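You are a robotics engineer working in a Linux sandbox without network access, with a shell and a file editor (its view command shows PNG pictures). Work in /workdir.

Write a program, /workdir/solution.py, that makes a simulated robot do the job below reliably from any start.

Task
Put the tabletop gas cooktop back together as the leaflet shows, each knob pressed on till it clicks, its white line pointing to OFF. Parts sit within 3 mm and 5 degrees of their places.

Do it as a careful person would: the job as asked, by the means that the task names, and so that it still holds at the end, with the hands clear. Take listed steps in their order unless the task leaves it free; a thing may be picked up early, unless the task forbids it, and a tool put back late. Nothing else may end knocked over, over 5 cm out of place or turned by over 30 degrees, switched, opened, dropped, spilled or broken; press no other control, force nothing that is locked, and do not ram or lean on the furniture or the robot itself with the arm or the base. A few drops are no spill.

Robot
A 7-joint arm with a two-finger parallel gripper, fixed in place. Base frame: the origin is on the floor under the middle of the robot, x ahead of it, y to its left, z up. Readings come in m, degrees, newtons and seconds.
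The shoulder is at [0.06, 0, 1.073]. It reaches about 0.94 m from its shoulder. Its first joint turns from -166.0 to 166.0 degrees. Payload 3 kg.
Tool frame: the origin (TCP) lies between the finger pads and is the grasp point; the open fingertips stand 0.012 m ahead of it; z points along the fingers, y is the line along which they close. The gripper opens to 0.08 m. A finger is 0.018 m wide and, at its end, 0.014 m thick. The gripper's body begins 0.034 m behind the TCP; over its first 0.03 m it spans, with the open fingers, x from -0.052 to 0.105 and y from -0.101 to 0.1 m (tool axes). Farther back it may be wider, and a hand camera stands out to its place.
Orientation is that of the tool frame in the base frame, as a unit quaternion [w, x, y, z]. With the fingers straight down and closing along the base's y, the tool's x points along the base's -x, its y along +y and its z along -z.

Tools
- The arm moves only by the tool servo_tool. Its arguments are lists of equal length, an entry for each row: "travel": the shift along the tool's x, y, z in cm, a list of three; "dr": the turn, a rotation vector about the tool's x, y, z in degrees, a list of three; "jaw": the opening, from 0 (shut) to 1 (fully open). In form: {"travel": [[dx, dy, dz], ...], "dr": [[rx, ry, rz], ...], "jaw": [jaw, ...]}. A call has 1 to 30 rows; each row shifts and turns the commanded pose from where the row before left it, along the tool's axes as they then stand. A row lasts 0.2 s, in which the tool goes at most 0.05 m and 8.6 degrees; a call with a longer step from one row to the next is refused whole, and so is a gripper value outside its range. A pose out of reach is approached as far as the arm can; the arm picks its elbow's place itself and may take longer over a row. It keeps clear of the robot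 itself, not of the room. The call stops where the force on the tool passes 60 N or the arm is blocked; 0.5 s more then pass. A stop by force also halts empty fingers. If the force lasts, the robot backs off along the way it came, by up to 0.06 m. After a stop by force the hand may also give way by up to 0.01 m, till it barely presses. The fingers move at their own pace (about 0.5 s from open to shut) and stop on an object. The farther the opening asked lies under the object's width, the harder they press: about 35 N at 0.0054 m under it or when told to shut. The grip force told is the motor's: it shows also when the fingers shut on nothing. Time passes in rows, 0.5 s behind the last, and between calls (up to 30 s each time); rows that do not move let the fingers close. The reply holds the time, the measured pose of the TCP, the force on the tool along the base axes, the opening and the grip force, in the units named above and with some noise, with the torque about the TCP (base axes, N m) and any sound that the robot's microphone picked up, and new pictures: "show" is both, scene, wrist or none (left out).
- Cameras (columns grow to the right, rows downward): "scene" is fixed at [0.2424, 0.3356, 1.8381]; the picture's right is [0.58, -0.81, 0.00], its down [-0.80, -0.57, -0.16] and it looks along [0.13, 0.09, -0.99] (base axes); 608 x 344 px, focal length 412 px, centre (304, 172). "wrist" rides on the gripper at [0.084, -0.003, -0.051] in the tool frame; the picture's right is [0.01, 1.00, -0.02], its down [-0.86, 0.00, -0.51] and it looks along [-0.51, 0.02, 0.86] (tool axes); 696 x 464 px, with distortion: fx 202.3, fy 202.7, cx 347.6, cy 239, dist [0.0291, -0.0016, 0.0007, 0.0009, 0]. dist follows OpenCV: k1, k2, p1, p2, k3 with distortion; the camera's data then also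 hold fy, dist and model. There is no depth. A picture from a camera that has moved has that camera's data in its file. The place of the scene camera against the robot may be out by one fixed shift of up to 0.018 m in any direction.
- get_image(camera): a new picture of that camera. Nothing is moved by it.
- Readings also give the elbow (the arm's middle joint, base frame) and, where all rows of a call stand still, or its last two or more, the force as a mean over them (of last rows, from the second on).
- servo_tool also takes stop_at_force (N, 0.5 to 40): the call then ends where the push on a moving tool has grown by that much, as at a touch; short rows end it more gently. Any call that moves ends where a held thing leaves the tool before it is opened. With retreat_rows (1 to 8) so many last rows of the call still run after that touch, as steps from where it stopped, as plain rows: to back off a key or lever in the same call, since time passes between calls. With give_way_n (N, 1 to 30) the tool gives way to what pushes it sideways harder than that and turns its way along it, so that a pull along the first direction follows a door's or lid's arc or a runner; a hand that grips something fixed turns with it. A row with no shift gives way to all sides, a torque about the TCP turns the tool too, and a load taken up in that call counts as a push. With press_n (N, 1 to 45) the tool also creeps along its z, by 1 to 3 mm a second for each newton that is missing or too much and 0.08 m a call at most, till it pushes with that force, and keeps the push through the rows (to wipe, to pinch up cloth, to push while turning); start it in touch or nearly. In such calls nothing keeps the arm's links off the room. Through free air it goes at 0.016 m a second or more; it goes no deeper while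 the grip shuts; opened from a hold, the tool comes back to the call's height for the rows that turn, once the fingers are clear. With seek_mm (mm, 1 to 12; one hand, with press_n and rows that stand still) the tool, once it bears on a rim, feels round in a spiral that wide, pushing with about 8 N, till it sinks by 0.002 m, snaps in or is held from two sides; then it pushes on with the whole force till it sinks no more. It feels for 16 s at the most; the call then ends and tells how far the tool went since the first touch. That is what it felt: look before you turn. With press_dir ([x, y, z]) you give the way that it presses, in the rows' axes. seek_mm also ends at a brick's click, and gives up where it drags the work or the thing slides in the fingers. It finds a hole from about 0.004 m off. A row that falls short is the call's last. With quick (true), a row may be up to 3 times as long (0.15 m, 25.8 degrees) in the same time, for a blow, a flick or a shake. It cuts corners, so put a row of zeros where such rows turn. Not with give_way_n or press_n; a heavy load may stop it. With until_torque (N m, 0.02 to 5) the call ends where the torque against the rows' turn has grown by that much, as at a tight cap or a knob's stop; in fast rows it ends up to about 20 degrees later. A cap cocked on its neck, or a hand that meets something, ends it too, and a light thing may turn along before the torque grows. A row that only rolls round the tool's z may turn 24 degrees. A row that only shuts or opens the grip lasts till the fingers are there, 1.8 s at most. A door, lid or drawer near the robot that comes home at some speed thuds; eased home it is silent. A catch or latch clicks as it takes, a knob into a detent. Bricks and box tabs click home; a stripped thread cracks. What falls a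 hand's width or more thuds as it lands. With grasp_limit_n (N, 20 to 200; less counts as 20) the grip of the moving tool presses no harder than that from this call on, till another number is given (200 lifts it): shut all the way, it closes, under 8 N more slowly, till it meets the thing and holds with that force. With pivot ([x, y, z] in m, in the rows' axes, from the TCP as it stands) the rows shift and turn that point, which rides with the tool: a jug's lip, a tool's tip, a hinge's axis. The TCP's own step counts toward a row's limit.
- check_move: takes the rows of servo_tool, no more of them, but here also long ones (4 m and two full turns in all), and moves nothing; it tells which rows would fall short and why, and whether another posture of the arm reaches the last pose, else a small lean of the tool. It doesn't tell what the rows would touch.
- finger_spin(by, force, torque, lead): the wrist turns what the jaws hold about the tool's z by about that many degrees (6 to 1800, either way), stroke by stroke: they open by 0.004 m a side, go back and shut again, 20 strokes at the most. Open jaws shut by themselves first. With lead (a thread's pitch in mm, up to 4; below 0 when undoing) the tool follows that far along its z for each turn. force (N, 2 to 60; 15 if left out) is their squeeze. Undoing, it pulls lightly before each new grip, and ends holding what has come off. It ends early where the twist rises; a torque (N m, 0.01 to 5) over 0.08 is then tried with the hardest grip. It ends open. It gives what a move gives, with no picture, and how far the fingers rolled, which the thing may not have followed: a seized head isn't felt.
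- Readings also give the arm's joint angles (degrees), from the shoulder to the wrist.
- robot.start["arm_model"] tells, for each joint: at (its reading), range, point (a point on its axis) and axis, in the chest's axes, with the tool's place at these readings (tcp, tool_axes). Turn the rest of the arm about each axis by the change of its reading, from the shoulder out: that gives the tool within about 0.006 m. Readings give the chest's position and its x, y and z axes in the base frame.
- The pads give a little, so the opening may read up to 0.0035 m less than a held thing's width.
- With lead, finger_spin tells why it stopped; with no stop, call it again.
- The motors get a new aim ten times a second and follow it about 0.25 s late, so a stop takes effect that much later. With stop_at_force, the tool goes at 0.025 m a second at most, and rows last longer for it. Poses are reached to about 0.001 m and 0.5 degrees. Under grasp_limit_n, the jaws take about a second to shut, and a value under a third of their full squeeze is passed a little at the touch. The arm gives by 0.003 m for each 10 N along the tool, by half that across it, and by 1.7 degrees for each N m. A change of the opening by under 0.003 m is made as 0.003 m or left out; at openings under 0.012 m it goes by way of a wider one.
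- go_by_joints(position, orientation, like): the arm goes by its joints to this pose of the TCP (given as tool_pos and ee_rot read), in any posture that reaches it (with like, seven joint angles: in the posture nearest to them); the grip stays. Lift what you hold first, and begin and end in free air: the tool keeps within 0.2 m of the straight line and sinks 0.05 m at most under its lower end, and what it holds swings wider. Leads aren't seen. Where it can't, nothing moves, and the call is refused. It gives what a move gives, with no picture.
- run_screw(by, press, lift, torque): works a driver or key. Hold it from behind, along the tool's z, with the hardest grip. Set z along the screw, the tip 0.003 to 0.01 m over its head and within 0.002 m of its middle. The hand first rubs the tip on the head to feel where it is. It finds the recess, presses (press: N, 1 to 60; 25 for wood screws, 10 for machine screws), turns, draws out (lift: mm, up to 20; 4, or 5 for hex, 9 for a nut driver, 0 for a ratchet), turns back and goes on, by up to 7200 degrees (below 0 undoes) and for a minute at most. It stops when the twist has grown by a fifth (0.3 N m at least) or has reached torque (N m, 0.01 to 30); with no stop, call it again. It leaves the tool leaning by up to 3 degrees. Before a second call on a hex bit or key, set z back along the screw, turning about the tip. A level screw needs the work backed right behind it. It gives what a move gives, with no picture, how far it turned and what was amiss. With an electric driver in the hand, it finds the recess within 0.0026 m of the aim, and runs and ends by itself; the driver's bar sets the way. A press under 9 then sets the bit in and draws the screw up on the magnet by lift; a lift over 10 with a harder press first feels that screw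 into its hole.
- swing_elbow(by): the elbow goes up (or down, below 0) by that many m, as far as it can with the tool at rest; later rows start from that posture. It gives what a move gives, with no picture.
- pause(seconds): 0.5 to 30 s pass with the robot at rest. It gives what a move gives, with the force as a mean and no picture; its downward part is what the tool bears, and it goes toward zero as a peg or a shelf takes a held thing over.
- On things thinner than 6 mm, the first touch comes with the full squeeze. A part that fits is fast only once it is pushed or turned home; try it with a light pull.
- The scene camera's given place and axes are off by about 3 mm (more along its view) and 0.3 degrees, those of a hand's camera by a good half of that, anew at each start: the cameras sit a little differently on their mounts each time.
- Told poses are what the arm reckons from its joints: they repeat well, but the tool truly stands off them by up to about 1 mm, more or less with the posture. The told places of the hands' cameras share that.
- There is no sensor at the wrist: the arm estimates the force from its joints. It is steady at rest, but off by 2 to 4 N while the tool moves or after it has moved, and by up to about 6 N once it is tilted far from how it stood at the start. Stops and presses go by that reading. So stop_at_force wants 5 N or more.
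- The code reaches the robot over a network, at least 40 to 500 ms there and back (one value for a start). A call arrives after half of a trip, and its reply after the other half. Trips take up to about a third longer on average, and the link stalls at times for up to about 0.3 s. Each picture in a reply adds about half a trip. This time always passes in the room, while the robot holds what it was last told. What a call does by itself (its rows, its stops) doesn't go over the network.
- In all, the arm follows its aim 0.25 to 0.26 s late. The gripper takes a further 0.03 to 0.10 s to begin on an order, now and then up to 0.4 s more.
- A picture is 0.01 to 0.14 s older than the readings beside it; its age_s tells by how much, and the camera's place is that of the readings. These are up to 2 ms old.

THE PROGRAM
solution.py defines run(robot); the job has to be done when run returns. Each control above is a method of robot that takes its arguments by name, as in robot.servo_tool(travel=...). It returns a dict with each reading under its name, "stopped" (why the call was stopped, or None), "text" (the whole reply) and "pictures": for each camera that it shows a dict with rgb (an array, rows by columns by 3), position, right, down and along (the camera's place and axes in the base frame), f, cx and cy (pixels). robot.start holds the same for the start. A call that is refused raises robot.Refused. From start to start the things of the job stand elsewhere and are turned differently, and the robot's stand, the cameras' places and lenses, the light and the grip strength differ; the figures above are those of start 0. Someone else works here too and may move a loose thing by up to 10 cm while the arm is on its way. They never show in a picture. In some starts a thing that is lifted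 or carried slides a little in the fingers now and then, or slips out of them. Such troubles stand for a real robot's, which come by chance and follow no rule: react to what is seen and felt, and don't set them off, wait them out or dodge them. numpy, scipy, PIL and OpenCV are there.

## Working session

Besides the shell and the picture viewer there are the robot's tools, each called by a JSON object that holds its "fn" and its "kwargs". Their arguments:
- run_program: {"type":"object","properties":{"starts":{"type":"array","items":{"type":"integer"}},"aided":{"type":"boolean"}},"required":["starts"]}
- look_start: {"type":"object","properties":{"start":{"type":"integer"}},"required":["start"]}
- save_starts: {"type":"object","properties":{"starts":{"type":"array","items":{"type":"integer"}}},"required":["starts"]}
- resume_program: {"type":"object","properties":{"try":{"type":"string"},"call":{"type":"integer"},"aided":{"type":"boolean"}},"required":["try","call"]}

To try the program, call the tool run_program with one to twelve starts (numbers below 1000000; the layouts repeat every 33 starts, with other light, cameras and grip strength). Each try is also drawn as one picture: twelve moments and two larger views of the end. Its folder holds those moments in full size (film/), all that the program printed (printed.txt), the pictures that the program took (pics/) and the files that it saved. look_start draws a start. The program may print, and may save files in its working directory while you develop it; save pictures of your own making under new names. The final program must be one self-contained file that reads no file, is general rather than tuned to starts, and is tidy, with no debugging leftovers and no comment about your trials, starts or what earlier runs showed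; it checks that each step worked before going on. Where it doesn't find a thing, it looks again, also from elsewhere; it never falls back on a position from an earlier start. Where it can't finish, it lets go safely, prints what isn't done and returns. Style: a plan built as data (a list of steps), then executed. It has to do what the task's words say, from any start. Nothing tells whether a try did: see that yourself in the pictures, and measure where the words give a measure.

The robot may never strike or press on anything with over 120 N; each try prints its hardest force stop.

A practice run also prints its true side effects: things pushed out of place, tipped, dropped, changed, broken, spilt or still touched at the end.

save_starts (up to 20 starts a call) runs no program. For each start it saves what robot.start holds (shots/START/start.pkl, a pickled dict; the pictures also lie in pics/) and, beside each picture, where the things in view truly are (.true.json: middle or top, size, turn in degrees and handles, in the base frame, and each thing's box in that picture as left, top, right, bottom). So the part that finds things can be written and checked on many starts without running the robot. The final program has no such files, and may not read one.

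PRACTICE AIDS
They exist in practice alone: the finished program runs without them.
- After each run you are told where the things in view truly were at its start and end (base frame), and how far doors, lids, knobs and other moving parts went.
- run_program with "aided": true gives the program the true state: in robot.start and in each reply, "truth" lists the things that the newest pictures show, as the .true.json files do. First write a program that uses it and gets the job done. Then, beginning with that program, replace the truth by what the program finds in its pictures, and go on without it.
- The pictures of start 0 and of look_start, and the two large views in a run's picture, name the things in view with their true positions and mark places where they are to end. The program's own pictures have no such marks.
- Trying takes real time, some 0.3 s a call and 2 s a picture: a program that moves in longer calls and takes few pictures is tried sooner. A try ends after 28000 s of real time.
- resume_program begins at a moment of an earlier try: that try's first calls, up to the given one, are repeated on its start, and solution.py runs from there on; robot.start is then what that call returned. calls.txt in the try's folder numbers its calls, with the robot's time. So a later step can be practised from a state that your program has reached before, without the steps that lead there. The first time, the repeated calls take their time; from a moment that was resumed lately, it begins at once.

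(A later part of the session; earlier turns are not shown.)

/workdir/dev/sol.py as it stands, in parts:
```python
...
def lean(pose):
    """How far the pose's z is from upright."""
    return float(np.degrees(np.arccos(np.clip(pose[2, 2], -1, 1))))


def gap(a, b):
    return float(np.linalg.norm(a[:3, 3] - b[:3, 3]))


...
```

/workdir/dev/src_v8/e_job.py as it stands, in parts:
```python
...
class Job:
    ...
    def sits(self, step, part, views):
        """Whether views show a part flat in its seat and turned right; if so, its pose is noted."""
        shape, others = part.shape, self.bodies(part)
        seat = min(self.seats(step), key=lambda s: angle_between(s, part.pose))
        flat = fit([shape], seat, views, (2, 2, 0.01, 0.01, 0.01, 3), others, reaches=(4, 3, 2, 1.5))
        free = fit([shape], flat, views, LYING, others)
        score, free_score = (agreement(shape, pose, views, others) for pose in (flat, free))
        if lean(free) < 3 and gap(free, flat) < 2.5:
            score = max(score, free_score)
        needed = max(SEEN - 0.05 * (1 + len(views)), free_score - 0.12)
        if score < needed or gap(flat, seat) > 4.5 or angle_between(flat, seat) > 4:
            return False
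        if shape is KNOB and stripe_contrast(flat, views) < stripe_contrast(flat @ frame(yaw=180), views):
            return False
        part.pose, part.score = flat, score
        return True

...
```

```bash
cd /workdir && cat src/b_vision.py && cat src/d_arm.py
```

```text
# ---------------------------------------------------------------------------- seeing

GAMMA = 2.2     # an edge lies where the light, not the picture's value, changes fastest
ALIKE = {("black", "black"), ("black", "dark"), ("brass", "brass")}     # the first is lost before the second
GREY = np.array([1.025, 1.0, 0.96])     # the tint of the floor and the robot


def white_balance(picture):
    """The gains that take a camera's colour cast out: what is least like wood in the room is grey."""
    colours = picture["rgb"][::4, ::4].reshape(-1, 3).astype(float)
    colours = colours[(colours.min(1) > 30) & (colours.max(1) < 240)]
    warmth = colours[:, 0] / colours[:, 2]
    greys = colours[warmth <= np.percentile(warmth, 30)]
    return GREY / np.median(greys / greys[:, 1:2], 0)


class View:
    """A picture with its camera and, for the hand camera, the hand that is in the way."""

    def __init__(self, picture, gains=1.0, opening=80.0, correction=np.eye(4)):
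        u, _, vt = np.linalg.svd(np.array([picture[k] for k in ("right", "down", "along")]).T)
        self.told = frame(np.array(picture["position"]) * 1000)
        self.told[:3, :3] = u @ vt
        self.camera = self.told @ correction
        self.focal = np.array([picture["f"], picture.get("fy", picture["f"])])
        self.centre = np.array([picture["cx"], picture["cy"]])
        self.distortion = picture.get("dist", np.zeros(5))
        raw = np.asarray(picture["rgb"], np.float32)
        colours = raw * np.float32(gains)
        colours += np.clip((raw - 225) / 30, 0, 1) * (colours.max(-1, keepdims=True) - colours)   # burnt out
        self.image = cv2.GaussianBlur(colours ** GAMMA, (0, 0), 0.6) ** (1 / GAMMA)
        self.tool, self.opening = None, opening

    @property
    def eye(self):
        return self.camera[:3, 3]

    def project(self, points):
        q = (points - self.eye) @ self.camera[:3, :3]
        depth = np.maximum(q[..., 2], 1e-3)
        x, y = q[..., 0] / depth, q[..., 1] / depth
        k1, k2, p1, p2, k3 = self.distortion
        r2 = np.minimum(x * x + y * y, 6.0)
        gain = 1 + r2 * (k1 + r2 * (k2 + r2 * k3))
        return np.stack([x * gain + 2 * p1 * x * y + p2 * (r2 + 2 * x * x),
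                         y * gain + 2 * p2 * x * y + p1 * (r2 + 2 * y * y)], -1) * self.focal + self.centre

    def sample(self, pixels):
        """Colours at a two-dimensional array of pixels."""
        return cv2.remap(self.image, np.clip(pixels, -1e4, 1e4).astype(np.float32), None,
                         cv2.INTER_LINEAR, borderMode=cv2.BORDER_REPLICATE)

    def shows(self, points, margin=2.5):
        """Which points are in the picture and neither behind nor before the hand."""
        pixels = self.project(points)
        seen = ((pixels > 4) & (pixels < np.array(self.image.shape[1::-1]) - 5)).all(-1)
        if self.tool is not None:
            to_tool = inverse(self.tool)
            eye = apply(to_tool, self.eye)
            ways = apply(to_tool, points) - eye + 1e-9
            for low, high in hand_boxes(self.opening)[:7]:
                a, b = (low - margin - eye) / ways, (high + margin - eye) / ways
                seen &= np.minimum(a, b).max(-1) > np.maximum(a, b).min(-1)
        return seen

    def pixel_size(self, point):
        return float(np.linalg.norm(point - self.eye) / self.focal[0])

    def plan(self, pose, half, cell):
        """The picture as seen from straight above on the pose's xy plane, and where it is valid."""
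        xs, ys = (np.arange(-h, h + cell / 2, cell) for h in half)
        points = apply(pose, grid(xs, ys, [0])).reshape(len(xs), len(ys), 3)
        return points, self.sample(self.project(points)), self.shows(points)


@dataclass
class Trace:
    """The edges of a body that a view should show."""
    rows: np.ndarray        # the edge samples, in the body's frame
    signs: np.ndarray       # +1 where it is brighter outside, -1 inside, 0 either
    share: float            # the part of the edges that nothing else hides

    def pixels(self, view, pose):
        """Points in the room, their pixels and the edges' outward normals in the picture."""
        points = apply(pose, self.rows[:, :3])
        pixels = view.project(points)
        tangents, outs = (view.project(points + self.rows[:, k:k + 3] @ pose[:3, :3].T * 0.1) - pixels
                          for k in (3, 12))
        normals = unit(tangents)[:, ::-1] * (1, -1)
        return points, pixels, normals * np.where((normals * outs).sum(1) < 0, -1, 1)[:, None]


def trace(shape, pose, view, others=(), most=None):
    """The visible edges of a shape; `others` are (shape, pose) pairs that may hide or back it."""
    rows = shape.edges
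    eye = apply(inverse(pose), view.eye)
    ways = unit(eye - rows[:, :3])
    first, second = (rows[:, 6:9] * ways).sum(1), (rows[:, 9:12] * ways).sum(1)
    keep = np.flatnonzero((first * second < 0) | ((rows[:, 15] > 0) & (np.minimum(first, second) > 0.05)))
    if most:
        keep = keep[::max(1, len(keep) // most)]
    rows, ways = rows[keep], ways[keep]
    starts = rows[:, :3] + unit(rows[:, 6:9] + rows[:, 9:12]) * 0.6
    beside = starts + unit(rows[:, 12:15] - ways * (rows[:, 12:15] * ways).sum(1, keepdims=True))
    keep = ~shape.blocks(starts, ways)
    backed = np.flatnonzero(keep & (rows[:, 16] > 0))
    keep[backed] = ~shape.blocks(beside[backed], -ways[backed])
    rows, starts, beside = rows[keep], starts[keep], beside[keep]
    outside, inside = apply(pose, beside), apply(pose, 3 * starts - 2 * beside)
    keep, signs, painted = view.shows(outside), rows[:, 16].copy(), rows[:, 16] < 0
    for other, other_pose in others:
        to_other = inverse(other_pose)
        starts = apply(to_other, outside)
        ways = unit(apply(to_other, view.eye) - starts)
        if other is HOUSING:
            on_plate = (np.abs(starts - ways * starts[:, 2:] / ways[:, 2:])[:, :2] < PLATE).all(1)
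            keep &= ~on_plate | (starts[:, 2] > MIRRORED) | (shape.kind == "fitting")
            continue
        keep &= ~other.blocks(starts + 2 * ways, ways)
        backed = other.blocks(starts, -ways)
        signs[backed & ~painted] = 0
        if (shape.colour, other.colour) in ALIKE:
            keep &= painted | ~(backed | other.blocks(apply(to_other, inside), -ways))
    return Trace(rows[keep], signs[keep], float(keep.mean()) if len(keep) else 0.0)


def step_size(step, signs):
    return np.where(signs == 0, np.linalg.norm(step, axis=-1) / np.sqrt(3), step.mean(-1) * signs)


def contrast(inside, outside, signs):
    """The step in colour across edges, relative to their brightness."""
    return step_size(outside - inside, signs) / ((inside + outside).mean(-1) / 2 + 30)


def find_edges(view, pixels, normals, signs, reach):
    """How far along each normal the clearest edge lies, and its contrast."""
    steps = np.arange(-reach - 1.25, reach + 1.3, 0.25)
    colours = view.sample(pixels[:, None] + normals[:, None] * steps[:, None])
    strength = contrast(colours[:, :-6], colours[:, 6:], signs[:, None])
    light = colours ** GAMMA
    slope = step_size(light[:, 6:] - light[:, :-6], signs[:, None])
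    steps, each = steps[3:-3], np.arange(len(pixels))
    middle = slope[:, 2:-2]
    peaks = (middle >= slope[:, 1:-3]) & (middle >= slope[:, 3:-1])
    best = np.argmax(peaks * strength[:, 2:-2] * np.exp(-0.5 * (steps[2:-2] / reach) ** 2), 1) + 2
    a, b, c = slope[each, best - 2], slope[each, best], slope[each, best + 2]
    offsets = steps[best] + 0.25 * np.clip((a - c) / np.minimum(a - 2 * b + c, -1e-6), -1, 1)
    return offsets, strength[each, best] * peaks[each, best - 2]


def edge_equations(edges, pose, view, reach, pivot):
    """Weighted rows of the misfit: its slopes by the body's and the camera's shift and turn."""
    points, pixels, normals = edges.pixels(view, pose)
    offsets, strength = find_edges(view, pixels, normals, edges.signs, reach)
    pull = np.stack([((view.project(points + axis * 0.1) - pixels) * normals).sum(1) * 10
                     for axis in np.eye(3)], 1)
    axes, degree = view.camera[:3, :3], np.radians(1)
    slopes = np.hstack([pull, np.cross(points - pivot, pull) * degree,
                        -pull @ axes, -np.cross(points - view.eye, pull) @ axes * degree])
    weights = np.clip((strength - 0.03) / 0.15, 0, 1) * min(1.0, 80 / len(points)) / 0.4 ** 2
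    return slopes, offsets, weights


def fit(shapes, guess, views, spread, others=(), axes=np.eye(3), pivot=None, prior=None,
        reaches=(5, 4, 3, 2, 1.5, 1.5), camera_spread=None):
    """The pose at which the shapes' edges lie best on those in the views.

    `spread` tells how far it may lie from `prior`, in shifts and turns along `axes`.
    With `camera_spread` the views' common camera error is solved for too, and applied to them.
    """
    pose, prior = guess, guess if prior is None else prior
    pivot = apply(inverse(prior), apply(prior, shapes[0].middle) if pivot is None else pivot)
    to_axes = np.kron(np.eye(2), axes.T)
    stiffness = np.zeros((12, 12))
    stiffness[:6, :6] = to_axes.T @ np.diag(1 / np.square(spread)) @ to_axes
    stiffness[6:, 6:] = np.diag(1 / np.square(camera_spread or [1e-4] * 6))
    for turn, reach in enumerate(reaches):
        if turn % 2 == 0:
            traces = [(trace(s, pose, v, others), v) for v in views for s in shapes]
            traces = [(t, v) for t, v in traces if len(t.rows) > 3]
        if not traces:
            break
        centre = apply(pose, pivot)
        slopes, offsets, weights = map(np.concatenate, zip(*[
            edge_equations(t, pose, v, reach, centre) for t, v in traces]))
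        correction = inverse(views[0].told) @ views[0].camera if camera_spread else np.eye(4)
        so_far = np.r_[centre - apply(prior, pivot), rotation_vector(pose @ inverse(prior)),
                       correction[:3, 3], rotation_vector(correction)]
        step = np.zeros(12)
        for scale in np.array([1.0, 0.5, 0.3, 0.25]) * reach:
            weighted = slopes.T * weights / (1 + ((offsets - slopes @ step) / scale) ** 2) ** 2
            step = np.linalg.solve(weighted @ slopes + stiffness, weighted @ offsets - stiffness @ so_far)
        pose = shifted(turned(pose, step[3:6], centre), step[:3])
        if camera_spread:
            for view in views:
                view.camera = view.camera @ frame(step[6:9], tilt=step[9:])
    return pose


def borne_out(edges, pose, view):
    """How well, from 0 to 1, a view shows each of the traced edges, and their normals in it."""
    _, pixels, normals = edges.pixels(view, pose)
    offsets, strength = find_edges(view, pixels, normals, edges.signs, 1.5)
    needed = np.where(edges.signs > 0, 0.2, 0.07)
    return np.clip(2 - np.abs(offsets) / 0.6, 0, 1) * np.clip(strength / needed, 0, 1) ** 2, normals


def agreement(shape, pose, views, others=()):
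    """The part of the shape's visible edges that the views bear out; 0 if too few are visible."""
    hits, share = [], 0.0
    for view in views:
        edges = trace(shape, pose, view, others)
        if len(edges.rows) > 8:
            hits.append(borne_out(edges, pose, view)[0])
            share += edges.share
    return float(np.concatenate(hits).mean() * min(1.0, share / 0.35)) if hits else 0.0


def distinctness(shape, pose, view, others=()):
    """Less than 1 where a view shows only a short arc, or straight lines in a colour like the wood's."""
    edges = trace(shape, pose, view, others)
    if len(edges.rows) <= 8:
        return 0.0
    hits, normals = borne_out(edges, pose, view)
    roundness = np.linalg.eigvalsh(normals.T * hits @ normals)[0] / (hits.sum() + 1)
    return float(min(1.0, edges.share / 0.7, roundness / 0.15 if shape.colour == "brass" else 1.0))


def best_starts(shape, poses, shifts, view, cell, others=(), count=3):
    """Of the poses, each moved by each shift, the few whose edges show most contrast."""
    found = []
    for pose in poses:
        edges = trace(shape, pose, view, others, most=110)
        if len(edges.rows) < 8:
            continue
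        points, _, normals = edges.pixels(view, pose)
        pixels = view.project(points + shifts[:, None])
        across = normals * max(1.2, 0.7 * cell / view.pixel_size(pose[:3, 3]))
        steps = contrast(view.sample(pixels - across), view.sample(pixels + across), edges.signs)
        scores = np.clip(steps / np.where(edges.signs > 0, 0.7, 0.35), -0.5, 1).mean(1)
        found.append((scores.max() * min(1.0, edges.share / 0.35), shifted(pose, shifts[scores.argmax()])))
    return [pose for _, pose in sorted(found, key=lambda f: -f[0])[:count]]


def peaks(score, count, apart):
    """Indices of the highest separate maxima of a map."""
    top = (score >= cv2.dilate(score, np.ones((apart, apart), np.uint8))) & (score > 0)
    found = np.argwhere(top)
    return [tuple(i) for i in found[np.argsort(-score[top])[:count]]]


def cooktop_guesses(view, centre, levels):
    """Poses at which a bare metal rectangle of the plate's size is surrounded by wood."""
    cell, found = 6.0, []
    a, b = (PLATE / cell).astype(int)
    for level in levels:
        _, colours, valid = view.plan(frame((*centre[:2], level)), (900, 900), cell)
        wood = np.clip((colours[..., 0] - colours[..., 2]) / (colours.sum(-1) + 30) / 0.15, 0, 1)
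        layers = np.dstack([wood, np.minimum(colours.mean(-1) / 70, 1)]) * valid[..., None]
        layers = np.dstack([layers[..., 0], layers[..., 1] * (1 - layers[..., 0])]).astype(np.float32)
        middle = (np.array(wood.shape) - 1) / 2
        for yaw in range(0, 180, 4):
            warp = cv2.getRotationMatrix2D(tuple(middle), -yaw, 1)
            wood, metal = cv2.split(cv2.warpAffine(layers, warp, valid.shape))
            ends, sides = (cv2.blur(wood - metal, size) for size in ((2 * b, 3), (3, 2 * a)))
            score = 2 * cv2.blur(metal, (2 * b, 2 * a))
            for sign in (-1, 1):
                score += (np.roll(ends, sign * (a + 2), 0) - np.roll(ends, sign * (a - 2), 0)) / 2
                score += (np.roll(sides, sign * (b + 2), 1) - np.roll(sides, sign * (b - 2), 1)) / 4
            for index in peaks(score, 2, 15):
                pose = frame((*centre[:2], level), yaw) @ frame((*(index - middle) * cell, 0))
                found.append((score[index], pose))
    guesses = []
    for _, pose in sorted(found, key=lambda f: -f[0]):
        if all(gap(pose, g) > 45 for g in guesses):
            guesses.append(pose)
    return guesses[:4]


LEVEL = (20, 20, 10, 0.01, 0.01, 10)        # spread of a pose that is known to be level
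MOUNT = (2, 2, 3, 0.2, 0.2, 0.2)            # and of the hand camera's on its bracket


def find_cooktop(view, centre, assembly, levels=(780, 800, 820), hints=()):
    """The likeliest pose of the cooktop, with the assembly on it, and how well a view agrees."""
    best = (0.0, frame(centre))
    for guess, flip in itertools.product([*hints, *cooktop_guesses(view, centre, levels)], (0, 180)):
        poses = [guess @ frame((0, 0, z), flip + yaw) for z in (-12, 0, 12) for yaw in (-3, -1, 1, 3)]
        steps = np.arange(-30, 31, 3)
        for start in best_starts(assembly, poses, grid(steps, steps, [0]), view, 3, count=2):
            pose = fit([assembly, HOUSING], start, [view], LEVEL)
            score = agreement(assembly, pose, [view]) * agreement(HOUSING, pose, [view])
            best = max(best, (np.sqrt(score), pose), key=lambda b: b[0])
    return best


def find_leaflet(views, cooktop):
    """The leaflet's pose behind the cooktop or, where views don't show it, the worst that it may have."""
    others = [(HOUSING, cooktop)]
    poses = [cooktop @ frame((x, y, TABLE_LEVEL), yaw)
             for x, y, yaw in grid(range(-120, 121, 60), (165, 190, 215), range(-14, 15, 2))]
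    shifts = grid(range(-30, 31, 4), range(-12, 13, 4), [0]) @ cooktop[:3, :3].T
    fits = [fit([LEAFLET], start, views, (9, 9, 0.01, 0.01, 0.01, 3), others)
            for view in views for start in best_starts(LEAFLET, poses, shifts, view, 4, others, 6)]
    score, pose = max(((agreement(LEAFLET, pose, views, others), pose) for pose in fits), key=lambda f: f[0],
                      default=(0.0, None))
    return [pose] if score > 0.6 else [cooktop @ frame((x, 145, TABLE_LEVEL)) for x in (-110, 110)]


# ---------------------------------------------------------------------------- the arm

FINGERS_DOWN = np.diag([-1.0, 1.0, -1.0, 1.0])
OPEN = 80.0
FINGERTIPS = 12.0               # ahead of the TCP


class Trouble(Exception):
    """A step went wrong in a way that a new attempt may mend."""


def hand_frame(place, heading, pitch=0.0):
    """A tool pose: fingers down, tipped by `pitch` toward `heading`, the camera behind them."""
    return frame(place, heading, (0, -pitch, 0)) @ FINGERS_DOWN


@functools.lru_cache(maxsize=32)
def hand_points(opening):
    """Points on the faces of the hand, in the tool frame."""
    found = []
    for number, (low, high) in enumerate(hand_boxes(opening)):
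        spacing = 4 if number < 6 else 8
        points = grid(*[np.linspace(a, b, int((b - a) / spacing) + 2) for a, b in zip(low, high)])
        on_face = np.isclose(points, high) | np.isclose(points, low) & (True, True, False)
        found.append(points[on_face.any(1)])
    return np.vstack(found)


class Arm:
    """Moves the robot and keeps its latest readings."""
    TWISTS = (-105.0, 200.0)    # headings of the hand, from the way out, that the last joint allows

    def __init__(self, robot):
        self.robot, self.reading, self.opening = robot, robot.start, OPEN
        model = robot.start["arm_model"]
        joints = np.array(model["point"]) * 1000
        self.shoulder = joints[0] + np.array(robot.start["chest position"]) * 1000
        self.upper_arm, self.forearm = np.linalg.norm(joints[[0, 4]] - joints[3], axis=1)
        self.crook = np.arccos(unit(joints[4] - joints[3]) @ unit(np.array(model["axis"][4])))
        wrist = (np.array(model["tcp"]) * 1000 - joints[4]) @ np.array(model["tool_axes"]).T
        self.wrist_length, self.wrist_offset = wrist[2], np.hypot(*wrist[:2])
        self.camera = inverse(self.pose) @ View(robot.start["pictures"]["wrist"]).told
        self.gains = white_balance(robot.start["pictures"]["wrist"])
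        self.correction = np.eye(4)
        self.aim = self.pose        # the commanded pose
        self.clicks = 0             # how many have been heard
        self.least_bend = -90.0     # the forearm may roll over to let the wrist bend farther

    @property
    def pose(self):
        w, x, y, z = self.reading["ee_rot"]
        pose = frame(np.array(self.reading["tool_pos"]) * 1000)
        pose[:3, :3] = Rotation.from_quat([x, y, z, w]).as_matrix()
        return pose

    @property
    def width(self):
        return self.reading["width"] * 1000

    @property
    def push(self):
        """The force with which the tool bears down."""
        return self.reading["contact_force"][2]

    def look(self):
        picture = self.robot.get_image(camera="wrist")["pictures"]["wrist"]
        view = View(picture, self.gains, self.width, self.correction)
        view.tool = view.told @ inverse(self.camera)
        return view

    def azimuth(self, place):
        return bearing(place - self.shoulder)

    def attitude(self, pose):
        """The heading of the hand, and its tilt as a level rotation vector."""
        level = (pose @ FINGERS_DOWN)[:3, :3]
        tilt = unit(np.cross(UP, level[:, 2])) * lean(level)
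        return bearing(rotation(-tilt) @ level[:, 0]), tilt

    def twist(self, pose):
        return wrap(self.attitude(pose)[0] - self.azimuth(pose[:3, 3]), -132)

    def wrist(self, pose):
        """Where the middle of the wrist is at a pose, from the shoulder."""
        offset = pose[:3, 3] - self.wrist_length * pose[:3, 2] - self.shoulder
        return offset - self.wrist_offset * unit(offset - pose[:3, 2] * (offset @ pose[:3, 2]))

    def slack(self, pose):
        """How far from stretched the arm is at a pose."""
        return self.upper_arm + self.forearm - np.linalg.norm(self.wrist(pose))

    def bend(self, pose):
        """How far the fingers point under the forearm's axis at a pose, with the elbow up."""
        wrist, out = self.wrist(pose), direction(self.azimuth(pose[:3, 3]))
        span = np.linalg.norm(wrist)
        cosine = (self.forearm ** 2 + span ** 2 - self.upper_arm ** 2) / (2 * self.forearm * span)
        slope = np.arcsin(wrist[2] / span) - np.arccos(min(1.0, cosine)) - self.crook
        return np.degrees(slope - np.arctan2(pose[2, 2], pose[:3, 2] @ out))

    def reaches(self, pose, slack=3.0):
        return (self.slack(pose) > slack and self.TWISTS[0] < self.twist(pose) < self.TWISTS[1]
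                and self.bend(pose) > self.least_bend)

    def path(self, start, goal, stride):
        """Poses along a straight line, with the hand turning the way that its last joint can."""
        (first, tilt), (last, goal_tilt) = self.attitude(start), self.attitude(goal)
        turn = wrap(last - first)
        if abs(turn) > 25:
            turn = (self.twist(goal) - self.twist(start)
                    + self.azimuth(goal[:3, 3]) - self.azimuth(start[:3, 3]))
        angle = np.hypot(turn, np.linalg.norm(goal_tilt - tilt))
        count = int(max(gap(start, goal) / stride, angle / 7.5)) + 1
        return [frame(start[:3, 3] + (goal - start)[:3, 3] * k, tilt=tilt + (goal_tilt - tilt) * k)
                @ hand_frame((0, 0, 0), first + turn * k) for k in np.arange(1, count + 1) / count]

    def servo(self, poses, **options):
        """Leads the commanded pose through poses, a row each, and tells why that was stopped."""
        for first in range(0, len(poses), 30):
            chain = [self.aim] + poses[first:first + 30]
            rows = [inverse(a) @ b for a, b in zip(chain, chain[1:])]
            self.reading = self.robot.servo_tool(
                travel=[(row[:3, 3] / 10).tolist() for row in rows],
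                dr=[rotation_vector(row).tolist() for row in rows],
                jaw=[self.opening / OPEN] * len(rows), **options)
            self.clicks += bool(re.search(r"heard:.*(snap|click)", self.reading["text"]))
            if re.search(r"[56](, 7)? at its end", self.reading["text"]):
                self.least_bend = -24.0
            if self.reading["stopped"] or "out of reach" in self.reading["text"]:
                self.aim = self.pose
                return self.reading["stopped"]
            self.aim = chain[-1]
        return None

    def move(self, goal, stride=40.0, **options):
        return self.servo(self.path(self.aim, goal, stride), **options)

    def go(self, goal, stride=40.0, **options):
        """Moves through free air to a pose."""
        for _ in range(3):
            stopped = self.move(goal, stride, **options)
            if stopped:
                raise Trouble(f"the arm was stopped: {stopped}")
            if gap(self.pose, goal) < 2.2 and angle_between(self.pose, goal) < 1.2:
                self.trim(0.25)
                return
            self.trim(1)
        if gap(self.pose, goal) > 5 or angle_between(self.pose, goal) > 4:
            raise Trouble("the arm didn't get to its aim")

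    def trim(self, share):
        """Makes later moves allow for a share of what the tool now stands off its aim."""
        error = inverse(self.aim) @ self.pose
        self.aim = self.aim @ frame(error[:3, 3] * share, tilt=rotation_vector(error) * share)

    def feel(self, goal, force=7.0):
        """Creeps toward a pose, and tells whether it met something on the way."""
        return bool(self.move(goal, 1.5, stop_at_force=force))

    def set_opening(self, opening):
        self.opening = min(opening, OPEN)
        self.servo([self.aim])
```

```bash
cd /workdir && cat src/c_world.py; grep -h FINAL runs/043_start237/trace.txt runs/045_start276/trace.txt runs/047_start341/trace.txt
```

```text
# ---------------------------------------------------------------------------- the worktop

@dataclass(eq=False)
class Part:
    shape: Shape
    pose: np.ndarray
    score: float = 0.0
    fitted: object = None   # the step by which it was put in its place
    visits: int = 0         # how often the hand has come for it in vain

    @property
    def overturned(self):
        return lean(self.pose) > 60


def ground(points):
    """The level of the bare plate, board or table under points of the cooktop's frame."""
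    xy = points[..., :2]
    level = np.where((np.abs(xy - BOARD_MIDDLE) < BOARD).all(-1), BOARD_LEVEL, TABLE_LEVEL)
    return np.where((np.abs(xy) < PLATE).all(-1), 0.0, level)


def off_board(pose, cooktop):
    return bool(ground(apply(inverse(cooktop), pose[:3, 3])) == TABLE_LEVEL)


def perched(shape, pose, cooktop):
    """Whether a pose has the shape on its side on top of other things, where it couldn't stay."""
    points = apply(inverse(cooktop) @ pose, shape.edges[:, :3])
    return 65 < lean(pose) < 135 and (points[:, 2] - ground(points)).min() > 7


class Relief:
    """A height map of the worktop with the things on it."""
    CELL, HALF = 2.0, np.array([760.0, 460.0])
    MARGINS = (8, 5, 3, 1)

    def __init__(self, cooktop, leaflets, bodies):
        self.cooktop, self.to_cooktop = cooktop, inverse(cooktop)
        xs, ys = (np.arange(-h, h + 1, self.CELL) for h in self.HALF)
        cells = grid(xs, ys, [0]).reshape(len(xs), len(ys), 3)
        self.solid = ground(cells).astype(np.float32)
        for shape, pose in bodies:
            points = apply(self.to_cooktop @ pose, shape.cloud)
            np.maximum.at(self.solid, self.index(points), points[:, 2])
        self.core = cv2.erode(self.solid, np.ones((3, 3), np.uint8))
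        local = np.array([apply(inverse(pose) @ cooktop, cells) for pose in leaflets])
        self.leaflet = (np.clip((local[..., 1] + 15) * 1.85, 0, 280) * (np.abs(local[..., 0]) < 225)).max(0)
        heights = np.maximum(self.solid, TABLE_LEVEL + self.leaflet).astype(np.float32)
        self.grown = {m: cv2.dilate(heights, cv2.getStructuringElement(cv2.MORPH_ELLIPSE, (m | 1, m | 1)))
                      + m / 2 for m in self.MARGINS}

    def index(self, points):
        cells = np.round((np.clip(points[..., :2], -self.HALF, self.HALF) + self.HALF) / self.CELL)
        return cells[..., 0].astype(int), cells[..., 1].astype(int)

    def taken(self, points, level):
        """Where, of places in the cooktop's frame, something stands up from a level."""
        return self.grown[3][self.index(points)] > level + 3.7

    def over(self, heights, points):
        points = apply(self.to_cooktop, points)
        return float((points[..., 2] - heights[self.index(points)]).min())

    def headroom(self, points, margin=None):
        """How far the points could sink before they touch, or come within the margin."""
        return self.over(self.grown[margin] if margin else self.solid, points)

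    def room(self, points):
        """The widest margin that the points keep, or 0."""
        return next((m for m in self.MARGINS if self.headroom(points, m) > 0), 0)

    def stuck(self, points):
        """Whether any of the points lies well inside something."""
        return self.over(self.core, points) < 0

    def rested(self, shape, pose):
        """The pose raised or lowered till the shape rests on, or nests in, what is there."""
        points = apply(pose, shape.cloud)
        return shifted(pose, -UP * min(self.over(self.solid, points), self.over(self.core, points), key=abs))


def darkness(colours, brass):
    """How much like the black, or the brass, parts colours are."""
    if brass:
        return np.log(colours[..., :2].mean(-1) + 25) - 1.3 * np.log(colours[..., 2] + 25)
    return -np.log(colours.max(-1) + 25)


def part_spots(shape, view, relief, centre, half, count):
    """Places around a centre at which something of the shape's size and colour lies."""
    cell, spots = 2.5, []
    height = 8 if shape.kind == "support" else 0.7 * shape.height
    hole = {"bowl": 0.45, "support": 0.89}.get(shape.kind, 0) * shape.radius
    steps = np.arange(-36, 37) * cell
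    radii = np.hypot(*np.meshgrid(steps, steps))
    body = (radii < shape.radius) & (radii >= hole)
    around = ~body & (radii < shape.radius + 11) & (radii > hole - 11)
    kernel = (body / body.sum() - around / around.sum()).astype(np.float32)
    centre = apply(relief.to_cooktop, centre)
    for level in (BOARD_LEVEL, 0):
        plane = relief.cooktop @ frame((*centre[:2], level + height))
        points, colours, valid = view.plan(plane, np.add(half, shape.radius), cell)
        dark = darkness(colours, shape.colour == "brass")
        dark[~valid] = np.median(dark[valid]) if valid.any() else 0
        score = cv2.filter2D(dark, -1, kernel)
        local = apply(relief.to_cooktop, points)
        score[(ground(local) == 0) != (level == 0)] = 0
        score[(relief.leaflet[relief.index(local)] > 20) | (local[..., 1] < TABLE_FRONT)] = 0
        if shape.kind in ("cap", "knob"):       # what is known to be in their line of sight is as dark
            ways = apply(relief.to_cooktop, view.eye) - local
            taken = relief.taken(local, level) | relief.taken(local - ways * level / ways[..., 2:], 0)
            score *= (1 - 0.7 * cv2.filter2D(taken.astype(np.float32), -1, body / body.sum())) ** 2
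        spots += [(score[i], points[i] - UP * height) for i in peaks(score, count, 9) if score[i] > 0.1]
    return [place for _, place in sorted(spots, key=lambda s: -s[0])[:count]]


def has_colour(shape, pose, view, others):
    """Whether the inside of the shape's outline is brass or black, as the shape is."""
    rows = trace(shape, pose, view, others).rows
    rows = rows[rows[:, 16] >= 0]
    if len(rows) < 8:
        return False
    colours = view.sample(view.project(apply(pose, rows[:, :3] - 2.5 * rows[:, 12:15]))[None])[0]
    red, green, blue = np.percentile(colours, 35, 0)
    if shape.colour == "brass":
        return green > 25 and blue < (0.62 if green < 165 else 0.93) * min(red, green)  # glare bleaches it
    return max(red, green, blue) < 125 and min(red, green) - blue < 45


# The other ways in which parts can come to rest, as (tilt, turn about their own axis).
KNOB_FALLS = [(122, 0), (101, 20), (86, 45), (85, 67), (93, 90), (47, 0), (47, 45), (47, 90)]
FALLS = {"head": [(180, 0), (90, 0), (52, 0)],
         "cap": [(90, 0), (52, 0)],
         "bowl": [(35, 0)],
         "support": [(35, turn) for turn in range(0, 90, 15)],
         "knob": [(180, 0)] + sorted({(tilt, (end + side * turn) % 360) for tilt, turn in KNOB_FALLS
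                                      for end in (0, 180) for side in (1, -1)})}


def postures(shape, tilted):
    """Ways in which the shape may lie: upright at any turn, or else leaning or fallen over."""
    yaws = np.arange(0, max(shape.period, 1), 10 if shape.kind == "support" else 20)
    if not tilted:
        return [frame(yaw=yaw) for yaw in yaws]
    most = min(28.0, np.degrees(np.arcsin(min(1.0, 20 / shape.radius))))
    tilts = [direction(a) * most * k for a in range(0, 360, 45) for k in (0.5, 1)]
    return ([frame(tilt=t) @ frame(yaw=yaw) for t in tilts for yaw in yaws]
            + [frame(yaw=yaw, tilt=(0, tilt, 0)) @ frame(yaw=turn) for tilt, turn in FALLS.get(shape.kind, ())
               for yaw in (yaws if tilt == 180 else range(0, 360, 15))])


LYING = (8, 8, 4, 8, 8, 15)         # spread of a free pose
RESTING = (8, 8, 0.5, 8, 8, 15)     # of one that may lean on a known level
STANDING = (8, 8, 1, 0.5, 0.5, 15)  # and of one that stands flat on it


def stripe_contrast(pose, views):
    """How much brighter than its sides the place of a knob's white line is."""
    points = apply(pose, grid([-3.8, 0, 3.8], [5, 8.5, 12], [26.1])).reshape(3, 3, 3)
    shades = [view.sample(view.project(points)).min(-1) for view in views]
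    return float(np.mean([s[1] - (s[0] + s[2]) / 2 for s in shades]))


def shows_foot(shape, pose, view):
    """Whether a view shows the sharp near edge of the foot of a cap that lies upside down."""
    facing = bearing(apply(inverse(pose), view.eye))
    points = [[direction(facing + angle) * (shape.radius - 8.5 + offset) for angle in range(-88, 90, 3)]
              for offset in np.arange(-3.75, 4, 1.5)]
    shades = view.sample(view.project(apply(pose, points))).reshape(6, 6, -1).mean(2)
    return np.median(np.abs(np.diff(shades, 2, axis=0)).max(0) / (shades.mean(0) + 10)) > 0.16


def faced(shape, pose, views, others):
    """Of the poses that have the same outline, the one that the details in the views speak for."""
    if shape.kind in ("bowl", "support"):
        return pose
    pose = fit([shape], pose, views, LYING, others, reaches=(4, 3, 2))
    if shape.kind == "knob":
        return max((pose, pose @ frame(yaw=180)), key=lambda p: stripe_contrast(p, views))
    twin = pose @ frame(2 * shape.hub, tilt=(180, 0, 0))
    up, down = sorted((pose, fit([shape], twin, views, LYING, others, reaches=(4, 3, 2))), key=lean)
    if shape.kind == "cap" and lean(up) < 45:
        return down if any(shows_foot(shape, down, view) for view in views) else up
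    return down if agreement(shape, down, views, others) > agreement(shape, up, views, others) + 0.05 else up


def refine(shape, start, views, relief, others):
    """The part that is fitted from a start, flat unless it agrees clearly better when it leans."""
    start = faced(shape, start, views, others)
    free = fit([shape], start, views, LYING, others)
    leaning, rise = [free], (relief.rested(shape, free) - free)[2, 3]
    if 3 < abs(rise) < 20:
        sight = views[-1].eye - apply(free, shape.middle)
        leaning.append(fit([shape], shifted(free, sight * rise / sight[2]), views, RESTING, others,
                           reaches=(3, 2, 1.5, 1.5)))
    fits = [Part(shape, pose, agreement(shape, pose, views, others) - 0.04
                 - 0.03 * max(0.0, gap(pose, relief.rested(shape, pose)) - 4)) for pose in leaning]
    for pose in (start, free):
        if not 12 < lean(pose) < 168:
            flat = frame(pose[:3, 3], bearing(pose[:, 0]), (180 * (lean(pose) > 90), 0, 0))
            flat = fit([shape], relief.rested(shape, flat), views, STANDING, others, reaches=(3, 2, 1.5, 1.5))
            fits.append(Part(shape, flat, agreement(shape, flat, views, others)))
    best = max(fits, key=lambda p: p.score)
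    if perched(shape, best.pose, relief.cooktop) or not has_colour(shape, best.pose, views[-1], others):
        best.score = 0.0
    elif best.overturned or off_board(best.pose, relief.cooktop):
        best.score *= max(distinctness(shape, best.pose, view, others) for view in views)
    return best


def part_at(shape, place, views, relief, others, tilted=False):
    """The best fit of the shape near a place."""
    poses = [relief.rested(shape, shifted(p, place - p[:3, :3] @ shape.middle))
             for p in postures(shape, tilted)]
    poses = [p for p in poses if not perched(shape, p, relief.cooktop)]
    if tilted and shape.radius > 50:
        reach, cell = 36, 4
    else:
        reach, cell = 10 if tilted or shape.period else 18, 2
    steps = range(-reach, reach + 1, cell)
    shifts = grid(steps, steps, [0])
    groups = [[p for p in poses if low <= lean(p) < high] for low, high in ((0, 30), (30, 60), (60, 181))]
    starts = [start for group, count in zip(groups, (4 if tilted else 2, 2, 4))
              for start in best_starts(shape, group, shifts, views[-1], cell, others, count)]
    return max((refine(shape, s, views, relief, others) for s in starts),
               key=lambda p: p.score, default=Part(shape, frame(place)))

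FINAL BAD 2.0/-1 3.0/-1 2.0/-1 1.7/-1 2.0/-1 1.7/-1 2.0/-1/y-0 1.5/-1/y-0 2.8/-0/y-0 1.9/-0/y-0 clicks 2
FINAL BAD 0.7/-1 2.1/-1 2.0/-1 2.6/-1 1.9/-1 2.0/-1 1.0/-1/y1 3.1/-1/y-0 1.7/-2/y1 1.4/-2/y-0 clicks 2
FINAL BAD 1.5/-1 2.7/-1 1.5/-1 1.1/-1 1.5/-1 1.1/-1 1.9/-1/y0 3.5/-1/y0 1.3/-2/y1 1.9/-2/y-1 clicks 2
```

```bash
cd /workdir && python - <<'EOF'
p='src/e_job.py'; s=open(p).read()
old="""        if lean(free) < 3 and gap(free, flat) < 2.5:
            score = max(score, free_score)
"""
new="""        leeway = 2.2 if free[2, 3] < flat[2, 3] - 2 else 1.0     # a part that isn't home rides high
        if lean(free) < 3 * leeway and gap(free, flat) < 2.5 * leeway:
            score = max(score, free_score)
"""
assert old in s; open(p,'w').write(s.replace(old,new))
EOF
./build.sh && cd dev && OMP_NUM_THREADS=1 python t40.py
```

```text
696
043_start105 102 large burner head False 0.33 0.76 0.34 2.66 0.37 1.00 3.92 0.00
043_start237 69 small drip bowl True 1.00 0.99 0.62 0.16 -0.16 1.00 3.15 0.00
045_start276 348 small pan support True 0.97 0.97 0.33 0.24 0.20 1.04 3.28 0.00
047_start341 271 small pan support True 0.98 0.97 0.05 0.19 0.18 2.73 3.63 0.00
047_start341 383 small pan support True 0.98 0.98 0.02 0.42 0.39 3.14 3.63 0.00
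049_start442 149 large burner cap False 0.70 0.85 4.17 5.98 -4.61 1.87 0.63 0.00
```

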